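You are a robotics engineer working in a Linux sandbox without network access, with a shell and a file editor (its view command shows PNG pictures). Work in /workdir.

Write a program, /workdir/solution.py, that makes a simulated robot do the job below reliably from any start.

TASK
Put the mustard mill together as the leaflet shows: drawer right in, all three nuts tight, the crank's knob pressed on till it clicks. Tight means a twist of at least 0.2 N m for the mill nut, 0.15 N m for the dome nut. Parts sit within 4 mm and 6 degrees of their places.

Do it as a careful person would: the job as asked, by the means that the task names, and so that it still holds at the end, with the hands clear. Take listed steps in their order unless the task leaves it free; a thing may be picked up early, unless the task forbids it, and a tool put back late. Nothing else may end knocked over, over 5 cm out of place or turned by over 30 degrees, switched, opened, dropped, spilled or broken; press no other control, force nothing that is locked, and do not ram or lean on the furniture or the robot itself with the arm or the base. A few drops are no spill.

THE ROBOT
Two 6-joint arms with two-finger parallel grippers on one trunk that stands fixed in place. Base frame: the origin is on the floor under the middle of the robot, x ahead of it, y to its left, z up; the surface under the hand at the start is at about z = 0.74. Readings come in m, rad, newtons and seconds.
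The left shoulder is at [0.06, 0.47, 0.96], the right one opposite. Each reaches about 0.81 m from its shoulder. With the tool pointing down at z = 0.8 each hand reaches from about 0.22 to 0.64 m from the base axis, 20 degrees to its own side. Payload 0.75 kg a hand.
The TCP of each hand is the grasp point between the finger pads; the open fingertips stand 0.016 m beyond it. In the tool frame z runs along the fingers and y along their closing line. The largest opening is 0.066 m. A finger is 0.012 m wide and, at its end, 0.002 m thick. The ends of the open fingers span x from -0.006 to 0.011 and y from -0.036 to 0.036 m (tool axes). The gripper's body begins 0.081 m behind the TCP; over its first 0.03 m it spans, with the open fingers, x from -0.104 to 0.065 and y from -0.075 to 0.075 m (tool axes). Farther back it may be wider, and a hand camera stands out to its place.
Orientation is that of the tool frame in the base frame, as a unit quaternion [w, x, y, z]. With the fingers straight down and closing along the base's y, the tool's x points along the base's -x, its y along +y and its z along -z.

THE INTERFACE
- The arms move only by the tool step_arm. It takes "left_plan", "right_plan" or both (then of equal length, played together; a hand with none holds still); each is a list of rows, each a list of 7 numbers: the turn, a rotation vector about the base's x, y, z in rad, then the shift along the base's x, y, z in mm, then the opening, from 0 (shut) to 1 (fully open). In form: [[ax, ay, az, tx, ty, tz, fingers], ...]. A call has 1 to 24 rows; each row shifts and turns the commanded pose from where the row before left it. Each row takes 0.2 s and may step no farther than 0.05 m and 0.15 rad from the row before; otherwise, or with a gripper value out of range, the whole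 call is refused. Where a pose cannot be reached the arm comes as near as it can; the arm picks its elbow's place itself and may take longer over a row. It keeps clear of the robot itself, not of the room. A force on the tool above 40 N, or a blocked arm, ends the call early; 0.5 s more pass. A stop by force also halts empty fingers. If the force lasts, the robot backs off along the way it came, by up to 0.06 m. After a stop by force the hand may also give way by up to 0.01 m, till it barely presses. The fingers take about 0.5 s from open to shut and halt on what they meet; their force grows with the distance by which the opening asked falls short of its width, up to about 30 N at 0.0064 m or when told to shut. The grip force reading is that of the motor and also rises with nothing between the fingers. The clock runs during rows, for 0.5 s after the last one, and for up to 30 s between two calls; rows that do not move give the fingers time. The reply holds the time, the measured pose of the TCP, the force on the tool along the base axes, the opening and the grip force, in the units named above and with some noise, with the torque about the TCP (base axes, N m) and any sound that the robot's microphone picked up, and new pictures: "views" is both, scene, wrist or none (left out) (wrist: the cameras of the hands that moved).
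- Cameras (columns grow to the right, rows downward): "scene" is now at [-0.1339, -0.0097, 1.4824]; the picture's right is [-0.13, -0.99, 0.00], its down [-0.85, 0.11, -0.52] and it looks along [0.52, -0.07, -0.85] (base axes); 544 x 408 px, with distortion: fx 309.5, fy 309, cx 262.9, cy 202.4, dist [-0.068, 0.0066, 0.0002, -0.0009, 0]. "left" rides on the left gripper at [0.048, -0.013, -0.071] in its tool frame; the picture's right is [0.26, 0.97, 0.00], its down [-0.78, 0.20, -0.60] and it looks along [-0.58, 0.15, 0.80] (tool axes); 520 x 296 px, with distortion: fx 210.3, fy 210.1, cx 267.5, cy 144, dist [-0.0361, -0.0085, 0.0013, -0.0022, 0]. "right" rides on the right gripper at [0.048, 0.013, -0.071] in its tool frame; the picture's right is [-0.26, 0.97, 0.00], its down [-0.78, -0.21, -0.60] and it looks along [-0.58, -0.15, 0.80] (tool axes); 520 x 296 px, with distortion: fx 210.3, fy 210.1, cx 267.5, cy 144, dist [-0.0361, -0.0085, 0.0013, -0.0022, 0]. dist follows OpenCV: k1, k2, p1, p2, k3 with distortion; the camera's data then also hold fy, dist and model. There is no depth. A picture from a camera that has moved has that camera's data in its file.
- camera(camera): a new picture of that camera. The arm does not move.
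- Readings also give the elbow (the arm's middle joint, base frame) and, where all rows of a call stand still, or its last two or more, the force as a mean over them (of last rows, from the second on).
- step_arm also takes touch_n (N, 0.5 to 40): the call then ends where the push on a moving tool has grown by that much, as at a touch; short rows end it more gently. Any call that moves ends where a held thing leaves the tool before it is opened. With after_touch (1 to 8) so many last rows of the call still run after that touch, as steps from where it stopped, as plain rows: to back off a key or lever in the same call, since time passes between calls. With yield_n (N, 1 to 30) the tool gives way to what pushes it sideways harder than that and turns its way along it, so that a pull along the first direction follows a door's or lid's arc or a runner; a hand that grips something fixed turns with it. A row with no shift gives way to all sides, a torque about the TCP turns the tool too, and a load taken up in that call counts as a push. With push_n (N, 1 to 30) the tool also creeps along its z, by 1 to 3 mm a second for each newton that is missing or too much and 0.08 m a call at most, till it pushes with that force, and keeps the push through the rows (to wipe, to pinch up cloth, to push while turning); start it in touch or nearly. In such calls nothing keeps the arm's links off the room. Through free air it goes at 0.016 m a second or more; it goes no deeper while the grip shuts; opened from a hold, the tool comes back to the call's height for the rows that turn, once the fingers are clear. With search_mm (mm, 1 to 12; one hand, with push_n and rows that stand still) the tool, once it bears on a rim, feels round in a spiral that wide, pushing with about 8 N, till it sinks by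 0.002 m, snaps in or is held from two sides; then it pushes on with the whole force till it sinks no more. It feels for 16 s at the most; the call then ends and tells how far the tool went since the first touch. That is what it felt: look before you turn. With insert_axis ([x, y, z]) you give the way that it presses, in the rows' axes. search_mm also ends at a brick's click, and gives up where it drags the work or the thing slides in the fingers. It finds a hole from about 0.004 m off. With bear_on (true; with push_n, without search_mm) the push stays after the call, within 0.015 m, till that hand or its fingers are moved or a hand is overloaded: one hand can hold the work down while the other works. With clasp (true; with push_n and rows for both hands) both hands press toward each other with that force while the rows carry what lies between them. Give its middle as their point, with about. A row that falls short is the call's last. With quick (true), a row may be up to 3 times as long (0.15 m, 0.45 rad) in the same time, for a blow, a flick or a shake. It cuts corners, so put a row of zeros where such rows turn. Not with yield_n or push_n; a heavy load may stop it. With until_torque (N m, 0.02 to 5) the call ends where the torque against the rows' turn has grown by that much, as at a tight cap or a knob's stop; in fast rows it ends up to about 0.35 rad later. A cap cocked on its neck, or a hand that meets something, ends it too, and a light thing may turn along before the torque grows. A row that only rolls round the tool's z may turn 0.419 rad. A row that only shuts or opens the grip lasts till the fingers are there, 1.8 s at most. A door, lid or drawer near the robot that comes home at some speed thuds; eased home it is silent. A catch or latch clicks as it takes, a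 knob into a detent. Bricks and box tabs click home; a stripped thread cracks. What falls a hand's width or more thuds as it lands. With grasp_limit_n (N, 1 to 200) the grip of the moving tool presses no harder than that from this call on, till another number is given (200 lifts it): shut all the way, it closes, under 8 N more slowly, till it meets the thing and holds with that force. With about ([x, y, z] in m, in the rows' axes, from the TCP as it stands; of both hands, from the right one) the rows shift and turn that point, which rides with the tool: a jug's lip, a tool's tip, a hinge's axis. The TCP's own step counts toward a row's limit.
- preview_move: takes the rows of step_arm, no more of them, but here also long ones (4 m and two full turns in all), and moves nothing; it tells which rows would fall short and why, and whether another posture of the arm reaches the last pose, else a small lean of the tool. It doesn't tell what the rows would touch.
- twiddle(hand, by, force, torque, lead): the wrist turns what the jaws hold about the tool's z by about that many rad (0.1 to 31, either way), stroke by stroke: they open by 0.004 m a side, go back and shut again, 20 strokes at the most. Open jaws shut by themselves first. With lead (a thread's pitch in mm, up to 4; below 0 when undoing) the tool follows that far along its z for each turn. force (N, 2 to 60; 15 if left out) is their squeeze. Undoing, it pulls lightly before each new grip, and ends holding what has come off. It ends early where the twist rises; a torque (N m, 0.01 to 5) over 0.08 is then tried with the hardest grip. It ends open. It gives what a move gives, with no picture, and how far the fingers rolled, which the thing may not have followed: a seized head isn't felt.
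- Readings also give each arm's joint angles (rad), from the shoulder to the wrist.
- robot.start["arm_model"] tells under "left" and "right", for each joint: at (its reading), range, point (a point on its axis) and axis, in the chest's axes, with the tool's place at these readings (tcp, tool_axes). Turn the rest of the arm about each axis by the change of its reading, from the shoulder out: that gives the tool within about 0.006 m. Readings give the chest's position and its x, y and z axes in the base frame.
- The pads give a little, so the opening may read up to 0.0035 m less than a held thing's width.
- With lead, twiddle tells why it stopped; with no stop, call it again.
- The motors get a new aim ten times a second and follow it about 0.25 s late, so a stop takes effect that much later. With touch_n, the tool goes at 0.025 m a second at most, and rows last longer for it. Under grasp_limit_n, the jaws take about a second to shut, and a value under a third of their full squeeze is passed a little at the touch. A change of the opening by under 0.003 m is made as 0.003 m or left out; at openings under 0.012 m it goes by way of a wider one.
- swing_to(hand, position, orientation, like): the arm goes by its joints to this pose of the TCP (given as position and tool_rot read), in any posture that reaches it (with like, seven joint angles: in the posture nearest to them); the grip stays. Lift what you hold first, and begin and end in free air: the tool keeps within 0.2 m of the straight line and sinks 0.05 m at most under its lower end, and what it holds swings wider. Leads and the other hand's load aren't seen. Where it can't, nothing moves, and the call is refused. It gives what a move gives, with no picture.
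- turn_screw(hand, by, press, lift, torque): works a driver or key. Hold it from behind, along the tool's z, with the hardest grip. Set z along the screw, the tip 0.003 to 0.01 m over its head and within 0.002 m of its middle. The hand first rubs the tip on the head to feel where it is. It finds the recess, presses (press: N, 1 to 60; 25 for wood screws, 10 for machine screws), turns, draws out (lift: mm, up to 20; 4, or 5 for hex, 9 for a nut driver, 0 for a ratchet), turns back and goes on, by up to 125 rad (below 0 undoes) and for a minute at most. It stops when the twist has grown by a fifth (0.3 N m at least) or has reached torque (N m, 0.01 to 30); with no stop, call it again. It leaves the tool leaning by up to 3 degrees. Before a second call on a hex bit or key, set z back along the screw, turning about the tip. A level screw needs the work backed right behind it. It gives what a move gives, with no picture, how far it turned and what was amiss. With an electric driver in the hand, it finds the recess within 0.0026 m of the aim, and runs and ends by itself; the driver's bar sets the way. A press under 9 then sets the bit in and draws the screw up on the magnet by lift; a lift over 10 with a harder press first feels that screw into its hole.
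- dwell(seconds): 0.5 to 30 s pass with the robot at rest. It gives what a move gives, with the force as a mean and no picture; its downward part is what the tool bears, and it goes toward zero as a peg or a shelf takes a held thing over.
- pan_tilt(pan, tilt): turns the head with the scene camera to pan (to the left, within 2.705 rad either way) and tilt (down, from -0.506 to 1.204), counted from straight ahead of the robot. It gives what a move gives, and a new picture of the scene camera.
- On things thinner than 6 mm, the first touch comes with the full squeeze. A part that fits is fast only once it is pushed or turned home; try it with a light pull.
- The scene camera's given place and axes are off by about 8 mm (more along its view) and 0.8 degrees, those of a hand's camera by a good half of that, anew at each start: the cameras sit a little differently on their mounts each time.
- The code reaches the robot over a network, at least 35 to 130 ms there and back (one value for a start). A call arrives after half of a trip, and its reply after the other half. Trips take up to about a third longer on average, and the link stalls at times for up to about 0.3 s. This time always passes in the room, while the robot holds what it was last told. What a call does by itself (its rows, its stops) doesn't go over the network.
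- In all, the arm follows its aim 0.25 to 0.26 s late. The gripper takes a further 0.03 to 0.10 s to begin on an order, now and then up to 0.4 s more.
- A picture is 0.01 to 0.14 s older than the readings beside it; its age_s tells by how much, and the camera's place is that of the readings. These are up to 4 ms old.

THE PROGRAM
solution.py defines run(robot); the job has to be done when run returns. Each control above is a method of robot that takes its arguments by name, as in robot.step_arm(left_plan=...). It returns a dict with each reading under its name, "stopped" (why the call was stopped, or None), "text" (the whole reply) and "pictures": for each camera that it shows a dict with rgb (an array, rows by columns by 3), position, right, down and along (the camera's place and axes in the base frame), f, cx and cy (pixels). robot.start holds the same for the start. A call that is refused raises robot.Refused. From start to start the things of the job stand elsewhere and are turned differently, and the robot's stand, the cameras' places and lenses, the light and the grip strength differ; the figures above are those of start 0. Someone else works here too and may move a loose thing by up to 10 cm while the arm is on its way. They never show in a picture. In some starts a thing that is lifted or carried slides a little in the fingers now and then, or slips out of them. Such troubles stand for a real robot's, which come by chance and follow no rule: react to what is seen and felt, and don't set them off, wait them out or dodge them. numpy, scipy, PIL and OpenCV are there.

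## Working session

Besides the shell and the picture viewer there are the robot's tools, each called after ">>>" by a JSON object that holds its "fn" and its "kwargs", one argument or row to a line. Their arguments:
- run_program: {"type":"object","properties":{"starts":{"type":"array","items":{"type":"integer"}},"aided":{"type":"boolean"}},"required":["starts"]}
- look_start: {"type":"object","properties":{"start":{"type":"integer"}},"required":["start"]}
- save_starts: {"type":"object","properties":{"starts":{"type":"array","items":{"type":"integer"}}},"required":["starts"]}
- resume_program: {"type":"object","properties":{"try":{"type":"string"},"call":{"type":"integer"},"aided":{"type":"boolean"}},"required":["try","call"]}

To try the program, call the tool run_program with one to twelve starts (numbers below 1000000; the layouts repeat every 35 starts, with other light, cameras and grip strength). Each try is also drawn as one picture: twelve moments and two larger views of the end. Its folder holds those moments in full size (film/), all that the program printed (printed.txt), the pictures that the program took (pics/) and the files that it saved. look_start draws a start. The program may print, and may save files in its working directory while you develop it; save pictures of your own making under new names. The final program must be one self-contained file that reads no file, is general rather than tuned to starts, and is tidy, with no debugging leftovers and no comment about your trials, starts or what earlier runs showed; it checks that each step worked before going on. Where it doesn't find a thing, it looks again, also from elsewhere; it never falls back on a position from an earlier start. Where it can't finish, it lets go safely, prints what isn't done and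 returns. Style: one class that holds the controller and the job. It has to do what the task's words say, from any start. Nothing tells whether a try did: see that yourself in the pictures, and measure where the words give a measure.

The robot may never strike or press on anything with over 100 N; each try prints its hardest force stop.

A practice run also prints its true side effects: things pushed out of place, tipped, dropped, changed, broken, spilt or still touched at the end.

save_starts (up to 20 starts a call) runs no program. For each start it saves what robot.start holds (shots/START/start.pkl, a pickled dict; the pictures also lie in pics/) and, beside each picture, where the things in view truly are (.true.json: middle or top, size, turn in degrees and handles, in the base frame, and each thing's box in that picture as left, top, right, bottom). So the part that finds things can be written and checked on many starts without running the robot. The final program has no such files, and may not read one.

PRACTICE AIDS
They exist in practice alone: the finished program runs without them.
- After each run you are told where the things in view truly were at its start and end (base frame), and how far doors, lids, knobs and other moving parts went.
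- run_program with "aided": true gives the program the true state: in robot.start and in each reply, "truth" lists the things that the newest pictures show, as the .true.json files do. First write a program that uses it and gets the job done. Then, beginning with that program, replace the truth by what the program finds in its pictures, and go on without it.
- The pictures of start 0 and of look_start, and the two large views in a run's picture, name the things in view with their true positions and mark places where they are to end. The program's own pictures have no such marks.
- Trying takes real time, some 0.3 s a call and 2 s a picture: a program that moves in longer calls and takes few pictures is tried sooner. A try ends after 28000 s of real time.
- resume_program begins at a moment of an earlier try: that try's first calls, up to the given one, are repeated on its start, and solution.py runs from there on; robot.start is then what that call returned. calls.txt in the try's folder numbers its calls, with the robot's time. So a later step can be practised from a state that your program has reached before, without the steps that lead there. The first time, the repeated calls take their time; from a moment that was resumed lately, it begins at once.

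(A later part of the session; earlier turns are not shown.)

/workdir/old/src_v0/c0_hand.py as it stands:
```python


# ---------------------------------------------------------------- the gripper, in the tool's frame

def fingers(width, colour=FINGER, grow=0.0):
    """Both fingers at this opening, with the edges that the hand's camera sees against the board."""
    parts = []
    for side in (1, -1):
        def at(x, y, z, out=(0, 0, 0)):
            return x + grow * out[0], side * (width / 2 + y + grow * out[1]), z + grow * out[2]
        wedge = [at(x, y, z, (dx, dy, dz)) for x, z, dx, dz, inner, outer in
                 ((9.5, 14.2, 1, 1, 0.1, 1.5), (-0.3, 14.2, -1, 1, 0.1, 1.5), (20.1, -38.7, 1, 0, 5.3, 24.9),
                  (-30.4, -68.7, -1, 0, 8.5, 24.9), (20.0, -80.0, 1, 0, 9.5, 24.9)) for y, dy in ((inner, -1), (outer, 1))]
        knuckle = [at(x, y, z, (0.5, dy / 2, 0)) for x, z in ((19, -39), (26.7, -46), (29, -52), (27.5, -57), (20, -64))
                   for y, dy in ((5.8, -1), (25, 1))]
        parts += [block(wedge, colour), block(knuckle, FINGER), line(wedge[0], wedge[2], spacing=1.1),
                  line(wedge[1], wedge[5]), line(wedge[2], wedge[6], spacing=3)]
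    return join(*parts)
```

```bash
cd /workdir && cat src/g_handle.py
```

```text
    # ------------------------------------------------------------ choosing holds

    def burden(self, hand, stations, obstacles, bound=np.inf):
        """How hard it is for the hand to take up these (tool pose, opening); infinite if it can't, or if over the bound."""
        postures = [self.joints_to(hand, tool) for tool, _ in stations]
        cost, rooms = max(map(strain, postures)), np.full(2, np.inf)
        for joints, (_, opening) in zip(postures, stations):
            if cost >= bound or rooms.min() < 1.5:
                return np.inf
            rooms = np.minimum(rooms, self.clearance(hand, joints, gripper(round(opening)), obstacles))
        return cost + 4 * np.exp((1.5 - rooms) / 3).sum() if rooms.min() >= 1.5 else np.inf

    def easiest(self, hand, options, stations_of, obstacles):
        """Of several tool poses the index of the one whose stations are easiest, and its burden."""
        strains = [strain(self.joints_to(hand, tool)) for tool in options]
        best, least = None, np.inf
        for i in np.argsort(strains):
            if strains[i] < least:
                cost = self.burden(hand, stations_of(options[i]), obstacles, least)
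                best, least = (i, cost) if cost < least else (best, least)
        return best, least

    def takings(self, name, lying_at, obstacles, among=None):
        """For each (hand, number of the hold) that can pick the part up: the burden, and the hold as it lies on the part."""
        kind_, found = kind_of(name), {}
        for hand, number in itertools.product(HANDS, range(len(kind_.holds))) if among is None else among:
            hold = kind_.holds[number]
            twins, opening = [twin @ hold.tool for twin in kind_.twins], min(hold.width + OPEN_TO_TAKE, WIDEST)
            best, cost = self.easiest(hand, [lying_at @ tool for tool in twins], lambda tool: [
                (backed(tool, back), opening) for back in (0, 15, STANDOFF)] + [(raised(tool, 25), opening)], obstacles)
            if best is not None:
                found[hand, number] = cost + hold.cost, hold._replace(tool=twins[best])
        return found

    def placings(self, name, step, obstacles, among=None):
        """For each (hand, number of the hold) that can bring the part to one of the step's seats: the burden, and the seat."""
        kind_, found, far = kind_of(name), {}, step.clear + HOVER
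        seats = [seat @ twin for seat in step.seats for twin in kind_.twins[:len(SPINS)]]
        lane = [pose(out * step.way) for out in np.linspace(far, 0, int(far / 25) + 1, endpoint=False)]
        lane += [pose(rotation=turn(Z, side * step.twist)) for side in (1, -1) if step.twist > 5]
        for hand, number in itertools.product(HANDS, range(len(kind_.holds))) if among is None else among:
            hold = kind_.holds[number]
            opening = min(hold.width + OPEN_TO_LEAVE, WIDEST)
            best, cost = self.easiest(hand, [seat @ hold.tool for seat in seats], lambda tool: [
                (backed(tool, back), opening) for back in (0, 15, 30, STANDOFF)] + [(out @ tool, hold.width) for out in lane], obstacles)
            if best is not None:
                found[hand, number] = cost, seats[best]
        return found

    def best_carry(self, name, takings, placings, step):
        carries = [Carry(takings[key][0] + cost, name, key[0], takings[key][1], kind_of(name).holds[key[1]], seat, step)
                   for key, (cost, seat) in placings.items() if key in takings]
        return min(carries, key=lambda carry: carry.cost, default=None)

    def free_places(self, name, obstacles):
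        """Steps that set a part down on the board where it is in nothing's way; those in reach of both hands first."""
        kind_, (solids, points) = kind_of(name), obstacles
        spots = np.array(list(itertools.product(range(BOARD[0] + 30, BOARD[1] - 30, 30), range(-300, 301, 30), [0])))
        room = cKDTree(points * (1, 1, 0)).query(spots)[0]
        if 'drawer' not in [name, *self.fitted]:
            room[np.abs(spots[:, 1]) < 120] = 0
        sideways = np.abs(spots[:, 1] - self.where('base')[1, 3])
        steps = [CONE_STAND] * (name == 'cone')
        for i in np.argsort(sideways / 4 + spots[:, 0] / 8 - np.minimum(room, 70)):
            for yaw in range(0, 360 // len(kind_.twins), 30):
                seat = pose(spots[i], turn(Z, yaw)) @ kind_.rests[0]
                part = apply(seat, kind_.skin)
                if room[i] > 25 and gap(solids, part) > 8 and (part[:, 0] > BOARD[0]).all() and (
                        cKDTree(part[::5]).query(points[::3], distance_upper_bound=15)[0] > 15).all():
                    yield from steps + [Step([seat])]
                    steps = []

    def plan_aside(self, name, takings, onward, obstacles):
        """The best carry to a free place from which one of the onward holds can take the part, or None."""
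        options = []
        for step in itertools.islice(self.free_places(name, obstacles), 150):
            further = self.takings(name, step.seats[0], obstacles, onward)
            carry = further and self.best_carry(name, takings, self.placings(name, step, obstacles, takings), step)
            if carry:
                options.append((carry.cost + min(cost + onward[key][0] for key, (cost, _) in further.items()), carry))
            if len(options) == 6 or options and step is CONE_STAND:
                break
        return min(options, key=lambda option: option[0], default=(0, None))[1]

    def step_for(self, name):
        """The part's step, less the seat that its like has taken."""
        step = STEPS[sort_of(name)]
        taken = [self.where(other)[:3, 3] for other in self.fitted if other != name and sort_of(other) == sort_of(name)]
        return step._replace(seats=[seat for seat in step.seats if all(np.linalg.norm(seat[:3, 3] - at) > 40 for at in taken)])

    def plan(self, name):
        """The next carry: of the part to its seat, or else to where it can be held better, or else of what is in its way."""
        step, place = self.step_for(name), self.where(name)
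        loose = sorted(self.parts - {name, *self.fitted}, key=lambda other: min(
            np.linalg.norm(self.offset(other, m)) for m in (place, pose(step.clear * step.way) @ step.seats[0])))
        for without in [[]] + [[other] for other in loose[:4]] + [loose[:2], loose[:4]]:
            obstacles = self.obstacles(but=[name, *without])
            takings, placings = self.takings(name, place, obstacles), self.placings(name, step, obstacles)
            carry = takings and placings and (self.best_carry(name, takings, placings, step)
                                              or self.plan_aside(name, takings, placings, obstacles))
            if carry and not without:
                return carry
            for other in without if carry else []:
                obstacles = self.obstacles(but=[other])
                onward = self.placings(other, self.step_for(other), obstacles)
                carry = self.plan_aside(other, self.takings(other, self.where(other), obstacles), onward, obstacles)
                if carry:
                    return carry
        raise RuntimeError(f'no hand can bring the {name} to its place')

    # ------------------------------------------------------------ picking and placing

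    def pick(self, carry):
        """Closes in on the part by sight, grips it and lifts it."""
        name, hand, arm, hold = carry.name, carry.hand, self.arms[carry.hand], carry.taken
        arm.opening = min(hold.width + OPEN_TO_TAKE, WIDEST)
        self.travel(hand, backed(self.where(name) @ hold.tool, STANDOFF))
        for back in (22, 0):
            if name not in self.look(hand, name):
                raise RuntimeError(f'the {name} is not where it was')
            if not back:
                self.slide(hand, backed(self.where(name) @ hold.tool, 5))
            self.steer(hand, backed(self.where(name) @ hold.tool, back), 1.5 if back else 0.7)
        self.set_opening(hand, 0)
        if not -4.5 < self.width(hand) - hold.width < 2.5:
            raise RuntimeError(f'the grip missed the {name}')
        slip = inverse(self.where(hand)) @ self.where(name) @ hold.tool
        slip[1, 3] = 0
        self.believe(name, hand, slip @ inverse(carry.hold.tool), adjoint(carry.hold.tool) @ GRIPPED @ adjoint(carry.hold.tool).T)
        arm.load = name
        self.slide(hand, raised(self.where(hand), 30), free=False)
        if name not in self.look(hand):
            raise RuntimeError(f'the {name} is not in the hand')

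    def tool_for(self, hand, part):
        """The tool's pose that gives the held part this pose."""
        return part @ inverse(self.poses[self.arms[hand].load])

    def offset(self, name, seat):
        return self.where(name)[:3, 3] - seat[:3, 3]

    def post(self, hand, target, tools):
        """Posts a free hand where its camera sees the target from another side than the other hand's, clear of its tool poses."""
        obstacles = self.obstacles(hand=OTHER[hand], tools=tools)
        sight, best, least = target - self.where(OTHER[hand] + ' camera')[:3, 3], None, np.inf
        for azimuth, lean, back in itertools.product(range(-180, 180, 15), (30, 45, 60, 75), (90, 130, 170)):
            tool = backed(pose(target, aimed(azimuth, lean)), back)
            joints, eye = self.joints_to(hand, tool), (tool @ self.poses[hand + ' camera'])[:3, 3]
            cost = strain(joints) + back / 40 + 5 * (unit(sight) @ unit(target - eye)) ** 2 + abs(lean - 55) / 40
            if cost < least and min(self.clearance(hand, joints, gripper(WIDEST), obstacles)) > 30 and (
                    (1 - cast(obstacles[0], eye, (target - eye)[None])[0][0]) * np.linalg.norm(target - eye) < 60):
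                best, least = tool, cost
        if best is not None:
            self.arms[hand].opening = WIDEST
            self.travel(hand, best)
        return best is not None

    def pass_gate(self, name, seat, step, gate, before, watcher):
        """Brings the held part past a gate; where it catches, it feels round for the way in, backs off and tries again."""
        hand, way, across = self.parents[name], step.way, np.cross(Y, step.way)
        depth = max(gate - 6, -2)

        def tool(out, aside, twist=0):
            return self.tool_for(hand, pose(out * way + aside[0] * Y + aside[1] * across) @ seat @ pose(rotation=turn(Z, twist)))

        for attempt in range(8):
            aside = level(137.5 * attempt) * np.sqrt(max(attempt - 1, 0))
            for out, camera in ((8, hand), (5, watcher), (2.5, None)):
                if camera:
                    self.look(camera, *[name] * (camera != hand))
                self.slide(hand, tool(min(gate + out, before), aside), 5, free=before > gate + 20)
            self.slide(hand, tool(depth, aside), 3, free=False)
            if self.offset(name, seat) @ way > (gate + max(depth, 0)) / 2:
                shares = np.linspace(0, 1, 18 + step.twist)[1:]
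                self.follow(hand, [tool(depth, aside + 1.6 * np.sin(np.pi * s) * level(40 * i), step.twist * np.sin(2 * np.pi * s))
                                   for i, s in enumerate(shares)], free=False)
            if self.offset(name, seat) @ way < (gate + max(depth, 0)) / 2:
                return
            self.slide(hand, tool(min(gate + 13, before), aside), 5, free=False)
        raise RuntimeError(f'the {name} does not go in')

    def place(self, carry):
        """Takes the held part to its seat, with the other hand watching where it has to fit."""
        name, hand, seat, step = carry.name, carry.hand, carry.seat, carry.step
        self.travel(hand, self.tool_for(hand, pose((step.clear + HOVER) * step.way) @ seat))
        watcher, before = hand, np.inf
        if step.gates:
            tools = [self.tool_for(hand, seat @ pose(rotation=turn(Z, side * step.twist))) for side in (1, -1)]
            if self.post(OTHER[hand], seat[:3, 3] + (step.gates[-1] + 5) * step.way, tools + [backed(tools[0], STANDOFF)]):
                watcher = OTHER[hand]
                self.look(watcher, name)
        self.look(hand)
        if step.clear > max(step.gates, default=0) + 5:
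            self.steer(hand, self.tool_for(hand, pose((step.clear + 5) * step.way) @ seat), 1.0)
        for gate in step.gates:
            self.pass_gate(name, seat, step, gate, before, watcher)
            before = gate - 1
        for out in [3] * (before > 7) + [-2]:
            self.slide(hand, self.tool_for(hand, pose(out * step.way) @ seat), free=False)
        return watcher

    def let_go(self, hand, on):
        """Opens the fingers a little and draws them back; the part stays on the mill or the board."""
        arm, name = self.arms[hand], self.arms[hand].load
        self.believe(name, on, inverse(self.where(on)) @ self.where(name), doubt_of(pose(kind_of(name).middle), 1.5, 1.2))
        arm.load = None
        self.set_opening(hand, self.width(hand) + OPEN_TO_LEAVE + 1.5)
        self.slide(hand, backed(self.where(hand), STANDOFF), free=False)
```

```bash
cd /workdir && cat src/a_geom.py
```

```text
"""Puts the mustard mill together.

Lengths are in mm, angles in degrees unless a name says otherwise, poses are 4x4 matrices.
The hand cameras are located by fitting edge models of the mill and its parts to their pictures,
so that each part is steered onto its seat by what the camera sees, not by the joint readings.
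"""
import functools
import itertools
from collections import namedtuple
from types import SimpleNamespace

import cv2
import numpy as np
from scipy import ndimage
from scipy.optimize import least_squares
from scipy.spatial import ConvexHull, cKDTree
from scipy.spatial.transform import Rotation

# ---------------------------------------------------------------- poses

X, Y, Z = np.eye(3)


def unit(v):
    v = np.asarray(v, float)
    return v / np.maximum(np.linalg.norm(v, axis=-1, keepdims=True), 1e-12)


def turn(axis, degrees):
    return cv2.Rodrigues(unit(axis) * np.radians(degrees))[0]


def turn_of(vector):
    return cv2.Rodrigues(np.array(vector, float))[0]


def vector_of(rotation):
    """Rotation vector in rad."""
    return Rotation.from_matrix(rotation).as_rotvec()


def turn_between(a, b):
    """The shortest rotation that takes direction a to direction b."""
    a, b = unit(a), unit(b)
    cross = np.cross(a, b)
    if np.linalg.norm(cross) < 1e-9:
        return np.eye(3) if a @ b > 0 else turn(np.cross(a, X if abs(a[0]) < 0.9 else Y), 180)
    return turn_of(unit(cross) * np.arctan2(np.linalg.norm(cross), a @ b))


def angle_between(a, b):
    return np.degrees(np.arccos(np.clip(unit(a) @ unit(b), -1, 1)))


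def pose(place=(0, 0, 0), rotation=None):
    m = np.eye(4)
    m[:3, 3] = place
    if rotation is not None:
        m[:3, :3] = rotation
    return m


def inverse(m):
    return pose(-m[:3, :3].T @ m[:3, 3], m[:3, :3].T)


def apply(m, points):
    return np.asarray(points, float) @ m[:3, :3].T + m[:3, 3]


def turned_about(point, rotation):
    return pose(np.asarray(point) - rotation @ point, rotation)


def screw(vector):
    k = np.cross(np.eye(3), vector)
    return np.eye(3) + k / 2 + k @ k / 6 + k @ k @ k / 24


def pose_of(motion):
    """The pose that a small motion (three turns in rad, three shifts) leads to."""
    return pose(screw(motion[:3]) @ motion[3:], turn_of(motion[:3]))


def motion_of(m):
    vector = vector_of(m[:3, :3])
    return np.concatenate([vector, np.linalg.solve(screw(vector), m[:3, 3])])


def adjoint(frame):
    """Carries small motions out of a frame."""
    carry = np.zeros((6, 6))
    carry[:3, :3] = carry[3:, 3:] = frame[:3, :3]
    carry[3:, :3] = np.cross(frame[:3, 3], frame[:3, :3].T).T
    return carry


def doubt_of(frame, turns, shifts):
    """Covariance of a small motion, from spreads about and along the axes of a frame."""
    root = adjoint(frame) * np.concatenate([np.radians(turns) * np.ones(3), shifts * np.ones(3)])
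    return root @ root.T


def apart(a, b):
    """The distance and the angle between two poses."""
    return np.linalg.norm(a[:3, 3] - b[:3, 3]), np.degrees(np.linalg.norm(vector_of(a[:3, :3] @ b[:3, :3].T)))


def between(a, b, share):
    rotation = turn_of(share * vector_of(b[:3, :3] @ a[:3, :3].T)) @ a[:3, :3]
    return pose(a[:3, 3] + share * (b[:3, 3] - a[:3, 3]), rotation)


def heading(v):
    return np.degrees(np.arctan2(v[1], v[0]))


def level(degrees):
    return np.array([np.cos(np.radians(degrees)), np.sin(np.radians(degrees)), 0.0])


def wrap(degrees, period=360.0):
    return (degrees + period / 2) % period - period / 2


# ---------------------------------------------------------------- shapes

# points and tangents sample the edges. An edge with the normals of its two faces shows only as an outline.
# flanks are turned surfaces, whose outline depends on the view; blocks (convex) and lathes are the solids.
Shape = namedtuple('Shape', 'points tangents faces weights flanks blocks lathes')
NOTHING = Shape(np.zeros((0, 3)), np.zeros((0, 3)), np.zeros((0, 2, 3)), np.zeros(0), [], [], [])
SPACING = 2.0


def edges(points, tangents, weight):
    return Shape(points, tangents, np.zeros((len(points), 2, 3)), np.full(len(points), float(weight)), [], [], [])


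def join(*shapes):
    shapes = (NOTHING, *shapes)
    return Shape(*(np.concatenate([s[i] for s in shapes]) for i in range(4)),
                 *(sum((s[i] for s in shapes), []) for i in range(4, 7)))


def bare(shape):
    """The solids of a shape without its edges."""
    return NOTHING._replace(blocks=shape.blocks, lathes=shape.lathes)


def moved(shape, m):
    back, rotation = inverse(m), m[:3, :3].T
    blocks = [(planes @ back, colour, [(apply(m, c), a @ rotation, r) for c, a, r in bores])
              for planes, colour, bores in shape.blocks]
    flanks, lathes = ([(m @ frame, *rest) for frame, *rest in items] for items in (shape.flanks, shape.lathes))
    return Shape(apply(m, shape.points), shape.tangents @ rotation, shape.faces @ rotation, shape.weights,
                 flanks, blocks, lathes)


def line(a, b, weight=1.0, spacing=SPACING):
    a, b = np.array(a, float), np.array(b, float)
    n = max(1, int(np.linalg.norm(b - a) / spacing + 0.013))
    share = (np.arange(n)[:, None] + 1.0) / (n + 1)
    return edges(a + share * (b - a), np.tile(unit(b - a), (n, 1)), weight)


def outline(corners, z, weight=1.0, spacing=SPACING):
    return join(*(line((*a, z), (*b, z), weight, spacing) for a, b in zip(corners, np.roll(corners, -1, 0))))


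def circle(radius, z, at=(0, 0), weight=1.0):
    n = max(14, int(2 * np.pi * radius / SPACING + 0.013))
    a = (np.arange(n) + 0.5) * 2 * np.pi / n
    ring = np.stack([np.cos(a), np.sin(a), 0 * a], 1)
    return edges(ring * radius + (*at, z), np.cross(Z, ring), weight)


def block(corners, colour, bores=()):
    """The convex solid around the corners, less the bores (x, y, radius) along z; it has no edges."""
    planes = np.unique(np.round(ConvexHull(corners).equations, 6), axis=0)
    holes = [(np.array([x, y, 0.0]), Z, r) for x, y, r in bores]
    return NOTHING._replace(blocks=[(planes, colour, holes)])


def prism(corners, z0, z1, colour, weight=1.0, spacing=SPACING, bores=()):
    solid = block([(*c, z) for c in corners for z in (z0, z1)], colour, bores)
    if not weight:
        return solid
    uprights = [line((*c, z0), (*c, z1), weight, spacing) for c in corners]
    return join(solid, outline(corners, z0, weight, spacing), outline(corners, z1, weight, spacing), *uprights)


def rectangle(x0, x1, y0, y1):
    return [(x0, y0), (x1, y0), (x1, y1), (x0, y1)]


def box(x0, x1, y0, y1, z0, z1, colour, weight=1.0, spacing=SPACING, bores=()):
    return prism(rectangle(x0, x1, y0, y1), z0, z1, colour, weight, spacing, bores)


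def lathe(profile, colour, at=(0, 0), weight=1.0):
    """A turned solid about z. The profile's points are (radius, z, weight of the edge there; 0 for a smooth bend)."""
    frame = pose((*at, 0))
    cuts = np.array([(*a[:2], *b[:2]) for a, b in zip(profile, profile[1:])], float)
    flanks = [(frame, *cut, weight) for cut in cuts if cut[3] - cut[1] > 1.2 and min(cut[0], cut[2]) > 0]
    circles = []
    for i, (r, z, sharp) in enumerate(profile):
        if r > 0 and sharp:
            circles.append(circle(r, z, at, sharp))
        elif r > 0 and 0 < i < len(cuts):
            rim = circle(r, z, at, weight)
            out = np.cross(rim.tangents, Z)
            faces = [(z1 - z0) * out + (r0 - r1) * Z for r0, z0, r1, z1 in cuts[i - 1:i + 1]]
            circles.append(rim._replace(faces=np.stack(faces, 1)))
    return join(NOTHING._replace(flanks=flanks, lathes=[(frame, cuts, colour)]), *circles)


def edges_seen_from(shape, eye):
    """The edge samples of a shape, with the outlines that its turned surfaces have for this eye."""
    shown = (shape.faces * (shape.points - eye)[:, None]).sum(2).prod(1) <= 0
    points, tangents, weights = [shape.points[shown]], [shape.tangents[shown]], [shape.weights[shown]]
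    for frame, r0, z0, r1, z1, weight in shape.flanks:
        ex, ey, ez = (eye - frame[:3, 3]) @ frame[:3, :3]
        cosine = (r0 + (r1 - r0) * (ez - z0) / (z1 - z0)) / max(np.hypot(ex, ey), 1e-6)
        if abs(cosine) > 0.97:
            continue
        n = max(1, int(np.hypot(r1 - r0, z1 - z0) / SPACING + 0.013))
        share = (np.arange(n)[:, None] + 0.5) / n
        for side in (-1, 1):
            a = np.arctan2(ey, ex) + side * np.arccos(cosine)
            low, high = apply(frame, [(r * np.cos(a), r * np.sin(a), z) for r, z in ((r0, z0), (r1, z1))])
            points.append(low + share * (high - low))
            tangents.append(np.tile(unit(high - low), (n, 1)))
            weights.append(np.full(n, weight))
    return np.concatenate(points), np.concatenate(tangents), np.concatenate(weights)


def skin(shape):
    """Points on a shape's edges and all over its turned surfaces."""
    points = [shape.points]
    for frame, cuts, _ in shape.lathes:
        for r0, z0, r1, z1 in cuts:
            n = int(np.hypot(r1 - r0, z1 - z0) / 4) + 1
            points += [apply(frame, circle(r0 + (r1 - r0) * i / n, z0 + (z1 - z0) * i / n).points[::2]) for i in range(n)]
    return np.concatenate(points)


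def gap(shape, points):
    """How far the points at least stay from a shape's blocks; negative inside."""
    return min((planes[:, :3] @ points.T + planes[:, 3:]).max(0).min(initial=999.0) for planes, _, _ in shape.blocks)


def cast(shape, eye, rays):
    """Depth, in ray lengths, and colour of what each ray from the eye meets first."""
    depth, colours = np.full(len(rays), np.inf), np.full(len(rays), -1)
    with np.errstate(divide='ignore', invalid='ignore'):
        for planes, colour, bores in shape.blocks:
            slope = rays @ planes[:, :3].T
            t = -(planes[:, :3] @ eye + planes[:, 3]) / slope
            near = np.where(slope < 0, t, -np.inf).max(1)
            far = np.where(slope >= 0, t, np.inf).min(1)
            for centre, axis, radius in bores:
                e, d = np.cross(eye - centre, axis), np.cross(rays, axis)
                a, b, c = (d * d).sum(1), d @ e, e @ e - radius ** 2
                inside = a * near ** 2 + 2 * b * near + c < 0
                near = np.where(inside, (np.sqrt(b * b - a * c) - b) / a, near)
            hit = (near < far) & (near > 0) & (near < depth)
            depth[hit], colours[hit] = near[hit], colour
        for frame, cuts, colour in shape.lathes:
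            e, d = (eye - frame[:3, 3]) @ frame[:3, :3], rays @ frame[:3, :3]
            middle = Z * (cuts[:, 1].min() + cuts[:, 3].max()) / 2
            size = np.hypot(cuts[:, [0, 2]], cuts[:, [1, 3]] - middle[2]).max() + 0.1
            close = np.flatnonzero((e - middle) @ (e - middle) - (d @ (e - middle)) ** 2 / (d * d).sum(1) < size ** 2)
            if not len(close):
                continue
            dx, dy, dz = d[close].T[:, :, None]
            r0, z0, r1, z1 = cuts.T
            flat = np.abs(z1 - z0) < 1e-6
            k = (r1 - r0) / np.where(flat, 1, z1 - z0)
            r = r0 + k * (e[2] - z0)
            a = dx * dx + dy * dy - (k * dz) ** 2
            b = e[0] * dx + e[1] * dy - r * k * dz
            root = np.sqrt(b * b - a * (e[0] ** 2 + e[1] ** 2 - r * r))
            t = (z0 - e[2]) / dz
            out = np.hypot(e[0] + t * dx, e[1] + t * dy)
            best = np.where(flat & ((out - r0) * (out - r1) <= 0) & (t > 0), t, np.inf)
            for t in ((-b - root) / a, (-b + root) / a):
                z = e[2] + t * dz
                best = np.minimum(best, np.where(~flat & ((z - z0) * (z - z1) <= 0) & (t > 0), t, np.inf))
            best = best.min(1)
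            hit = best < depth[close]
            depth[close[hit]], colours[close[hit]] = best[hit], colour
    return depth, colours


# ---------------------------------------------------------------- pictures

# lens is (fx, fy, cx, cy, k1, k2, p1, p2); given is the camera's pose as the robot reckons it
Picture = namedtuple('Picture', 'rgb tone lens given')


def picture_of(data):
    rgb = np.asarray(data['rgb'], np.float32)
    lens = (data['f'], data.get('fy', data['f']), data['cx'], data['cy'], *np.asarray(data.get('dist', np.zeros(4)))[:4])
    axes = Rotation.from_matrix(np.array([data['right'], data['down'], data['along']]).T).as_matrix()
    tone = cv2.GaussianBlur(np.log(rgb + 40.0), (0, 0), 0.6)
    return Picture(rgb, tone, lens, pose(np.asarray(data['position']) * 1000, axes))


def project(lens, points):
    """Pixels of points given in the camera's frame; far outside the picture for those out of view."""
    fx, fy, cx, cy, k1, k2, p1, p2 = lens
    z = np.maximum(points[..., 2], 1e-3)
    x, y = points[..., 0] / z, points[..., 1] / z
    rr = np.minimum(x * x + y * y, 2.9)
    bend = 1 + k1 * rr + k2 * rr * rr
    return np.stack([cx + fx * (x * bend + 2 * p1 * x * y + p2 * (rr + 2 * x * x)),
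                     cy + fy * (y * bend + 2 * p2 * x * y + p1 * (rr + 2 * y * y))], -1)


def rays_of(lens, pixels):
    """Rays of unit depth, in the camera's frame."""
    pixels = np.asarray(pixels, float)
    rays = np.concatenate([(pixels - lens[2:4]) / lens[:2], np.ones(pixels.shape[:-1] + (1,))], -1)
    for _ in range(12):
        rays[..., :2] += (pixels - project(lens, rays)) / lens[:2]
    return rays


def sample(image, pixels):
    flat = pixels.reshape(-1, 2).astype(np.float32)
    grid = np.resize(flat, (-(-len(flat) // 512), 512, 2))
    values = cv2.remap(image, grid, None, cv2.INTER_LINEAR, borderMode=cv2.BORDER_REPLICATE)
    return values.reshape((-1,) + image.shape[2:])[:len(flat)].reshape(pixels.shape[:-1] + image.shape[2:])


def in_frame(picture, pixels, margin=2):
    rows, columns = picture.rgb.shape[:2]
    return ((pixels >= margin) & (pixels <= (columns - 1 - margin, rows - 1 - margin))).all(-1)
```

```bash
cd /workdir && cat src/b_fit.py src/c0_hand.py src/d_arm.py
```

```text
# ---------------------------------------------------------------- fitting shapes to pictures

WHITE, TABLE, WALNUT, BEECH, IRON, BLACK, GREY, BRASS, RED, STEEL, FINGER = range(11)
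COLOURS = np.array([(195, 193, 186), (112, 68, 46), (135, 84, 48), (160, 122, 75), (50, 50, 51), (36, 36, 38),
                    (68, 68, 68), (148, 108, 22), (135, 38, 34), (130, 130, 130), (26, 25, 23)], float)
TONES = np.log(COLOURS + 40)

# view: the shape's pose in the camera's frame; doubt: its covariance; match: the share of edges that were found
Fit = namedtuple('Fit', 'view doubt match count')
Samples = namedtuple('Samples', 'points pixels normals weights contrast')


def visible_edges(picture, shape, around):
    """The edges of a shape that nothing hides, with the change of colour to expect across each."""
    points, tangents, weights = edges_seen_from(shape, np.zeros(3))
    pixels = project(picture.lens, points)
    keep = in_frame(picture, pixels, 4) & (points[:, 2] > 15)
    points, tangents, weights, pixels = points[keep], tangents[keep], weights[keep], pixels[keep]
    step = project(picture.lens, points + 0.05 * tangents) - pixels
    length = np.linalg.norm(step, axis=1) * SPACING / 0.05
    normals = unit(step[:, ::-1] * (1, -1))
    world = join(shape, *around)
    rays = rays_of(picture.lens, np.concatenate([pixels - 0.7 * normals, pixels + 0.7 * normals]))
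    depth, colour = (a.reshape(2, -1) for a in cast(world, np.zeros(3), rays))
    keep = (depth.max(0) > points[:, 2] * 0.988 - 0.5) & (colour != FINGER).all(0)
    keep &= (depth.min(0) < points[:, 2] * 1.04 + 4)
    plain = (colour[0] == colour[1]) | (colour < 0).any(0) | (colour == STEEL).any(0)
    contrast = np.where(plain[:, None], 0.0, TONES[colour[1]] - TONES[colour[0]])
    weights = weights * np.clip(length / 3, 0.05, 1.3)
    return Samples(points[keep], pixels[keep], normals[keep], weights[keep], contrast[keep])


def edge_strength(change, contrast):
    """How well changes of tone per pixel (samples x ... x 3) answer the contrast expected, from 0 to 1."""
    shape = (len(contrast),) + (1,) * (change.ndim - 2)
    size = np.linalg.norm(contrast, axis=1).reshape(shape)
    along = (change * unit(contrast).reshape(shape + (3,))).sum(-1)
    full = np.sqrt((change * change).sum(-1))
    strength = np.where(size > 0.45, np.maximum(along, 0.2 * full), full)
    return strength, strength / (strength + 0.05 + 0.05 * size)


def edge_candidates(picture, samples, reach):
    """For each sample the offsets along its normal of the four strongest edges, and their worth."""
    offsets = np.arange(-reach - 1, reach + 1.01, 0.5)
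    tangents = samples.normals[:, ::-1] * (1, -1)
    grid = samples.pixels[:, None] + offsets[:, None] * samples.normals[:, None]
    tones = sum(sample(picture.tone, grid + k * tangents[:, None]) for k in (-1.2, 0, 1.2)) / 3
    strength, worth = edge_strength(tones[:, 2:] - tones[:, :-2], samples.contrast)
    before, middle, after = strength[:, :-2], strength[:, 1:-1], strength[:, 2:]
    worth = np.where((middle > before) & (middle >= after) & (middle > 0.02), worth[:, 1:-1], 0)
    places = offsets[2:-2] + 0.25 * (before - after) / np.minimum(before - 2 * middle + after, -1e-6)
    best = np.argsort(-worth, 1)[:, :4]
    return np.take_along_axis(places, best, 1), np.take_along_axis(worth, best, 1)


def pixel_motion(lens, points):
    """How the points' pixels move with a small motion of the shape: points x 2 x 6."""
    moves = [np.cross(axis, points) for axis in np.eye(3)] + [np.tile(axis, (len(points), 1)) for axis in np.eye(3)]
    pixels = project(lens, points)
    return np.stack([(project(lens, points + 1e-4 * m) - pixels) / 1e-4 for m in moves], -1)


def likely_motions(picture, samples, doubt, count):
    """Tries a lattice of motions within the doubt, and gives those that put most edges on edges."""
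    pick = np.searchsorted(np.cumsum(samples.weights), np.linspace(0, samples.weights.sum(), 92)[1:-1])
    points, normals = samples.points[pick], samples.normals[pick]
    variances, axes = np.linalg.eigh(doubt)
    root = axes * np.sqrt(np.maximum(variances, 0))
    slopes = (pixel_motion(picture.lens, points) * normals[:, :, None]).sum(1) @ root
    variances, axes = np.linalg.eigh(slopes.T @ slopes / len(pick))
    spreads, step = np.sqrt(np.maximum(variances, 1e-9)), 1.2
    while np.prod(2 * (3 * spreads // step) + 1) > 7000:
        step *= 1.1
    lattice = np.stack(np.meshgrid(*[np.arange(-n, n + 1) for n in 3 * spreads // step]), -1).reshape(-1, 6) * step
    lattice = lattice[((lattice / spreads) ** 2).sum(1) < 11]
    motions = lattice / spreads @ (root @ axes).T
    pixels = project(picture.lens, points + np.cross(motions[:, None, :3], points) + motions[:, None, 3:])
    tone, gap = cv2.GaussianBlur(picture.tone, (0, 0), 0.35 * step), 0.3 + 0.6 * step
    change = 0.4 * (sample(tone, pixels + gap * normals) - sample(tone, pixels - gap * normals))
    score = edge_strength(change.transpose(1, 0, 2), samples.contrast[pick])[1].mean(0)
    score -= 0.006 * ((lattice / spreads) ** 2).sum(1)
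    chosen, least = [], score.max() - 0.1
    while len(chosen) < count and score.max() > least:
        chosen.append(score.argmax())
        score[np.linalg.norm(lattice - lattice[chosen[-1]], axis=1) < 1.5 + step] = -1
    return motions[chosen]


def settle(picture, shape, expected, doubt, view, around, rounds=((6, 2.4), (4, 1.4), (3, 0.8), (2, 0.6))):
    """Draws the shape's edges onto those in the picture, weighing that against where it was expected."""
    prior = np.linalg.inv(doubt)
    for reach, scatter in rounds:
        samples = visible_edges(picture, moved(shape, view), around)
        if len(samples.points) < 8:
            return Fit(expected, doubt, 0.0, 0)
        places, worth = edge_candidates(picture, samples, reach)
        slopes = (pixel_motion(picture.lens, samples.points) * samples.normals[:, :, None]).sum(1)
        so_far, motion = motion_of(view @ inverse(expected)), np.zeros(6)
        for _ in range(4):
            misses = places - (slopes @ motion)[:, None]
            belief = worth ** 2 * np.exp(-0.5 * (misses / scatter) ** 2)
            belief /= belief.sum(1, keepdims=True) + 0.04
            trust = samples.weights * belief.sum(1) / (1.5 * scatter) ** 2
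            wanted = (belief * places).sum(1) / np.maximum(belief.sum(1), 1e-9)
            knowledge = slopes.T @ (slopes * trust[:, None]) + prior
            motion = np.linalg.solve(knowledge, slopes.T @ (trust * wanted) - prior @ so_far)
        view = pose_of(motion) @ view
    found = (np.minimum(2 * worth, 1) * np.exp(-0.5 * (misses / 0.8) ** 2)).max(1)
    return Fit(view, np.linalg.inv(knowledge), np.average(found, weights=samples.weights), samples.weights.sum())


def surprise(view, expected, doubt):
    """The squared distance of a view from the one expected, in standard deviations."""
    motion = motion_of(view @ inverse(expected))
    return motion @ np.linalg.solve(doubt, motion)


def fit(picture, shape, expected, doubt, around=(), tries=3):
    """Finds a shape near the view expected; around are shapes, in the camera's frame, that hide or back it."""
    samples = visible_edges(picture, moved(shape, expected), around)
    if len(samples.points) < 8:
        return Fit(expected, doubt, 0.0, 0)
    fits = [settle(picture, shape, expected, doubt, pose_of(motion) @ expected, around)
            for motion in likely_motions(picture, samples, doubt, tries)]
    return max(fits, key=lambda f: f.match * min(1, 1.5 * f.count / samples.weights.sum()) ** 0.5
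               - 0.003 * surprise(f.view, expected, doubt))


# ---------------------------------------------------------------- the gripper, in the tool's frame

PAD, WIDEST = np.array([4.5, 0.0, 8.0]), 66.0
FINGER_BEND = ((9.5, 14.2, 0.1, 1.5), (-0.3, 14.2, 0.1, 1.5), (20.1, -38.7, 5.3, 24.9), (-30.4, -68.7, 8.5, 24.9),
               (20.0, -80.0, 9.5, 24.9))
KNUCKLE = ((19, -39, 5.3, 25.5), (27.2, -46, 5.3, 25.5), (29.5, -52, 5.3, 25.5), (28, -57, 5.3, 25.5), (20, -64, 5.3, 25.5))


def finger_corners(outline_, width, side, grow=0.0):
    """The outline's points are (x, z, inner y, outer y), with y counted from the pad."""
    return np.array([(x + grow * np.sign(x - PAD[0]), side * (width / 2 + y), z + grow * (z > 0))
                     for x, z, inner, outer in outline_ for y in (inner - grow, outer + grow)])


def fingers(width, colour=FINGER, grow=0.0):
    """Both fingers at this opening, with the edges that the hand's camera sees."""
    parts = []
    for side in (1, -1):
        wedge = finger_corners(FINGER_BEND, width, side, grow)
        parts += [block(wedge, colour), block(finger_corners(KNUCKLE, width, side), FINGER),
                  line(wedge[0], wedge[2], spacing=1.1), line(wedge[1], wedge[5]), line(wedge[2], wedge[6], spacing=3)]
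    return join(*parts)


def solid(corners):
    """A convex obstacle, with its corners as points."""
    corners = np.asarray(corners, float)
    return join(block(corners, FINGER), edges(corners, 0 * corners, 0))


def cuboid(*spans):
    return solid(list(itertools.product(*spans)))


@functools.cache
def gripper(width):
    """All of the hand that could touch something, with a margin round its body."""
    tips = [finger_corners(FINGER_BEND, width, side) for side in (1, -1)]
    return join(*(solid(tip + np.outer(tip[:, 2] > 0, 1.5 * Z)) for tip in tips),
                *(solid(finger_corners(KNUCKLE, width, side)) for side in (1, -1)),
                cuboid((-30, 30), (-80, 80), (-115, -77)), cuboid((25, 68), (-38, 38), (-110, -58)),
                cuboid((-109, -25), (-32, 32), (-125, -77)), cuboid((-42, 42), (-42, 42), (-235, -110)))


@functools.cache
def hand_skin(width):
    """Points all over the hand."""
    body = gripper(width)
    grid = np.stack(np.meshgrid(*(np.arange(a, b, 7.0) for a, b in zip(body.points.min(0), body.points.max(0)))), -1).reshape(-1, 3)
    depth = np.min([(planes[:, :3] @ grid.T + planes[:, 3:]).max(0) for planes, _, _ in body.blocks], 0)
    return np.concatenate([body.points, grid[np.abs(depth) < 3.5]])


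# ---------------------------------------------------------------- the arms, each in the frame of its shoulder

HANDS, OTHER = ('left', 'right'), {'left': 'right', 'right': 'left'}
SHOULDERS = {'left': np.array([60.0, 470.0, 960.0]), 'right': np.array([60.0, -470.0, 960.0])}
SENSE = {'left': np.array([-1.0, 1, 1, -1, 1, -1]), 'right': np.ones(6)}
UPPER_ARM, FOREARM, HAND = np.array([59.6, 0.0, 300.0]), 300.0, 199.7
LINKS = (np.zeros(3), np.zeros(3), UPPER_ARM, Z * FOREARM, np.zeros(3), np.zeros(3))
JOINT_AXES = np.array([Z, Y, Y, Z, Y, Z])
LIMITS = np.array([(-3.054, 3.054), (-1.815, 1.221), (0.035, 3.106), (-3.054, 3.054), (-1.832, 2.199), (-3.054, 3.054)])
DOWN = np.diag([-1.0, 1.0, -1.0])
PARKED = np.array([0.0, -0.55, 1.95, 0.0, 1.5, 0.0])
FOREARM_SOLID = cuboid((-38, 38), (-38, 38), (-300, 25))
MASSES = ((1, (42, 0, 210), 0.8), (2, (0, 0, 150), 0.8), (4, (0, 0, 100), 0.3), (5, (-15, 0, 100), 0.6))  # joint, place, kg
LEAST_TURN = np.array([0.6, 0.8, 1.2, 2.5, 2.0, 4.0]) / 1000  # rad; a joint is not turned back for less
STIFFNESS = np.array([350.0, 400.0, 300.0, 125.0, 150.0, 11.0])  # N m per rad


def joint_frames(joints):
    """The frames of the six joints and of the tool. Joint angles are in rad, in the right arm's sense."""
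    frames = [np.eye(4)]
    for link, axis, angle in zip(LINKS, JOINT_AXES, joints):
        frames.append(frames[-1] @ pose(link, turn_of(axis * angle)))
    return frames[1:] + [frames[-1] @ pose(Z * HAND)]


def tool_at(joints):
    return joint_frames(joints)[-1]


def joint_motions(frames):
    """The motion that each joint gives per rad, as columns."""
    frames = np.array(frames[:6])
    axes = (frames[:, :3, :3] @ JOINT_AXES[:, :, None])[:, :, 0]
    return np.hstack([axes, np.cross(frames[:, :3, 3], axes)]).T


def joint_torques(frames, point, force):
    """What a force in N at a point asks of each joint, in N m."""
    return np.concatenate([np.cross(point, force), force]) @ joint_motions(frames) / 1000


def joint_play(frames, load_kg):
    """How far each joint sags from its aim under the weights, and how far friction holds it back, in rad."""
    weight = sum(joint_torques(frames, apply(frames[j], place), -9.81 * kg * Z) * (np.arange(6) <= j)
                 for j, place, kg in (*MASSES, (5, HAND * Z, load_kg)))
    sag = np.array([0, 2, -2, 0, -1, 0]) + weight * (0, 2.5, 3.3, 9, 7, 0)
    return sag / 1000, (np.array([5.2, 2.6, 2.6, 1.5, 1.6, 5.0]) + np.abs(weight) * (0, 1.32, 1.6, 2, 2, 0)) / 1000


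def joints_for(tool, near=PARKED):
    """Joint angles for a tool pose, or None beyond reach; of the wrist's two ways the nearer one."""
    wrist = tool[:3, 3] - HAND * tool[:3, 2]
    upper, crook = np.linalg.norm(UPPER_ARM), np.arctan2(UPPER_ARM[0], UPPER_ARM[2])
    cosine = (wrist @ wrist - upper ** 2 - FOREARM ** 2) / (2 * upper * FOREARM)
    if abs(cosine) > 0.9995:
        return None
    bend, waist = np.arccos(cosine), np.arctan2(wrist[1], wrist[0])
    lift = (np.arctan2(np.hypot(wrist[0], wrist[1]), wrist[2]) - crook
            - np.arctan2(FOREARM * np.sin(bend), upper + FOREARM * np.cos(bend)))
    w = (turn_of(Z * waist) @ turn_of(Y * (lift + bend + crook))).T @ tool[:3, :3]
    options = [np.array([waist, lift, bend + crook, np.arctan2(s * w[1, 2], s * w[0, 2]),
                         s * np.arccos(np.clip(w[2, 2], -1, 1)), np.arctan2(s * w[2, 1], -s * w[2, 0])]) for s in (1, -1)]
    return min(options, key=lambda q: np.abs(q - near)[3:5].sum())


def strain(joints):
    """How awkward a posture is: infinite too near a limit, the straight elbow or the straight wrist."""
    if joints is None:
        return np.inf
    room = min((joints - LIMITS[:, 0]).min(), (LIMITS[:, 1] - joints).min())
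    margins = np.array([room - 0.1, joints[2] - 0.42, abs(joints[4]) - 0.2, 1.7 - abs(joints[3]), 1.75 - abs(joints[0])])
    if margins.min() < 0:
        return np.inf
    return np.exp(-margins / 0.2) @ (1, 5, 1, 1, 1) + 0.1 * joints[3] ** 2 + 0.03 * joints[5] ** 2


def aimed(azimuth, lean, roll=0.0):
    """Tool axes with the fingers leaning from straight down toward the azimuth; unrolled, the camera trails."""
    return turn(Z, azimuth) @ turn(Y, -lean) @ DOWN @ turn(Z, roll)


def joint_path(stops, pace, eased=False):
    """Postures along the straight ways between the stops, so that the tool goes about pace from one to the next."""
    stops = np.array(stops)
    lengths = []
    for a, b in zip(stops, stops[1:]):
        tools = [tool_at(q) for q in np.linspace(a, b, 6)]
        lengths.append(1e-6 + 5 * max(max(np.multiply(apart(s, t), (1, 5))) for s, t in zip(tools, tools[1:])))
    marks = np.concatenate([[0], np.cumsum(lengths)])
    steps = np.ones(int(marks[-1] / pace) + 1 + 3 * eased)
    if eased:
        steps[[0, -2, -1]] = 0.5, 0.5, 0.15
    along = np.concatenate([[0], np.cumsum(steps)]) * marks[-1] / steps.sum()
    return np.array([np.interp(along, marks, column) for column in stops.T]).T
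```

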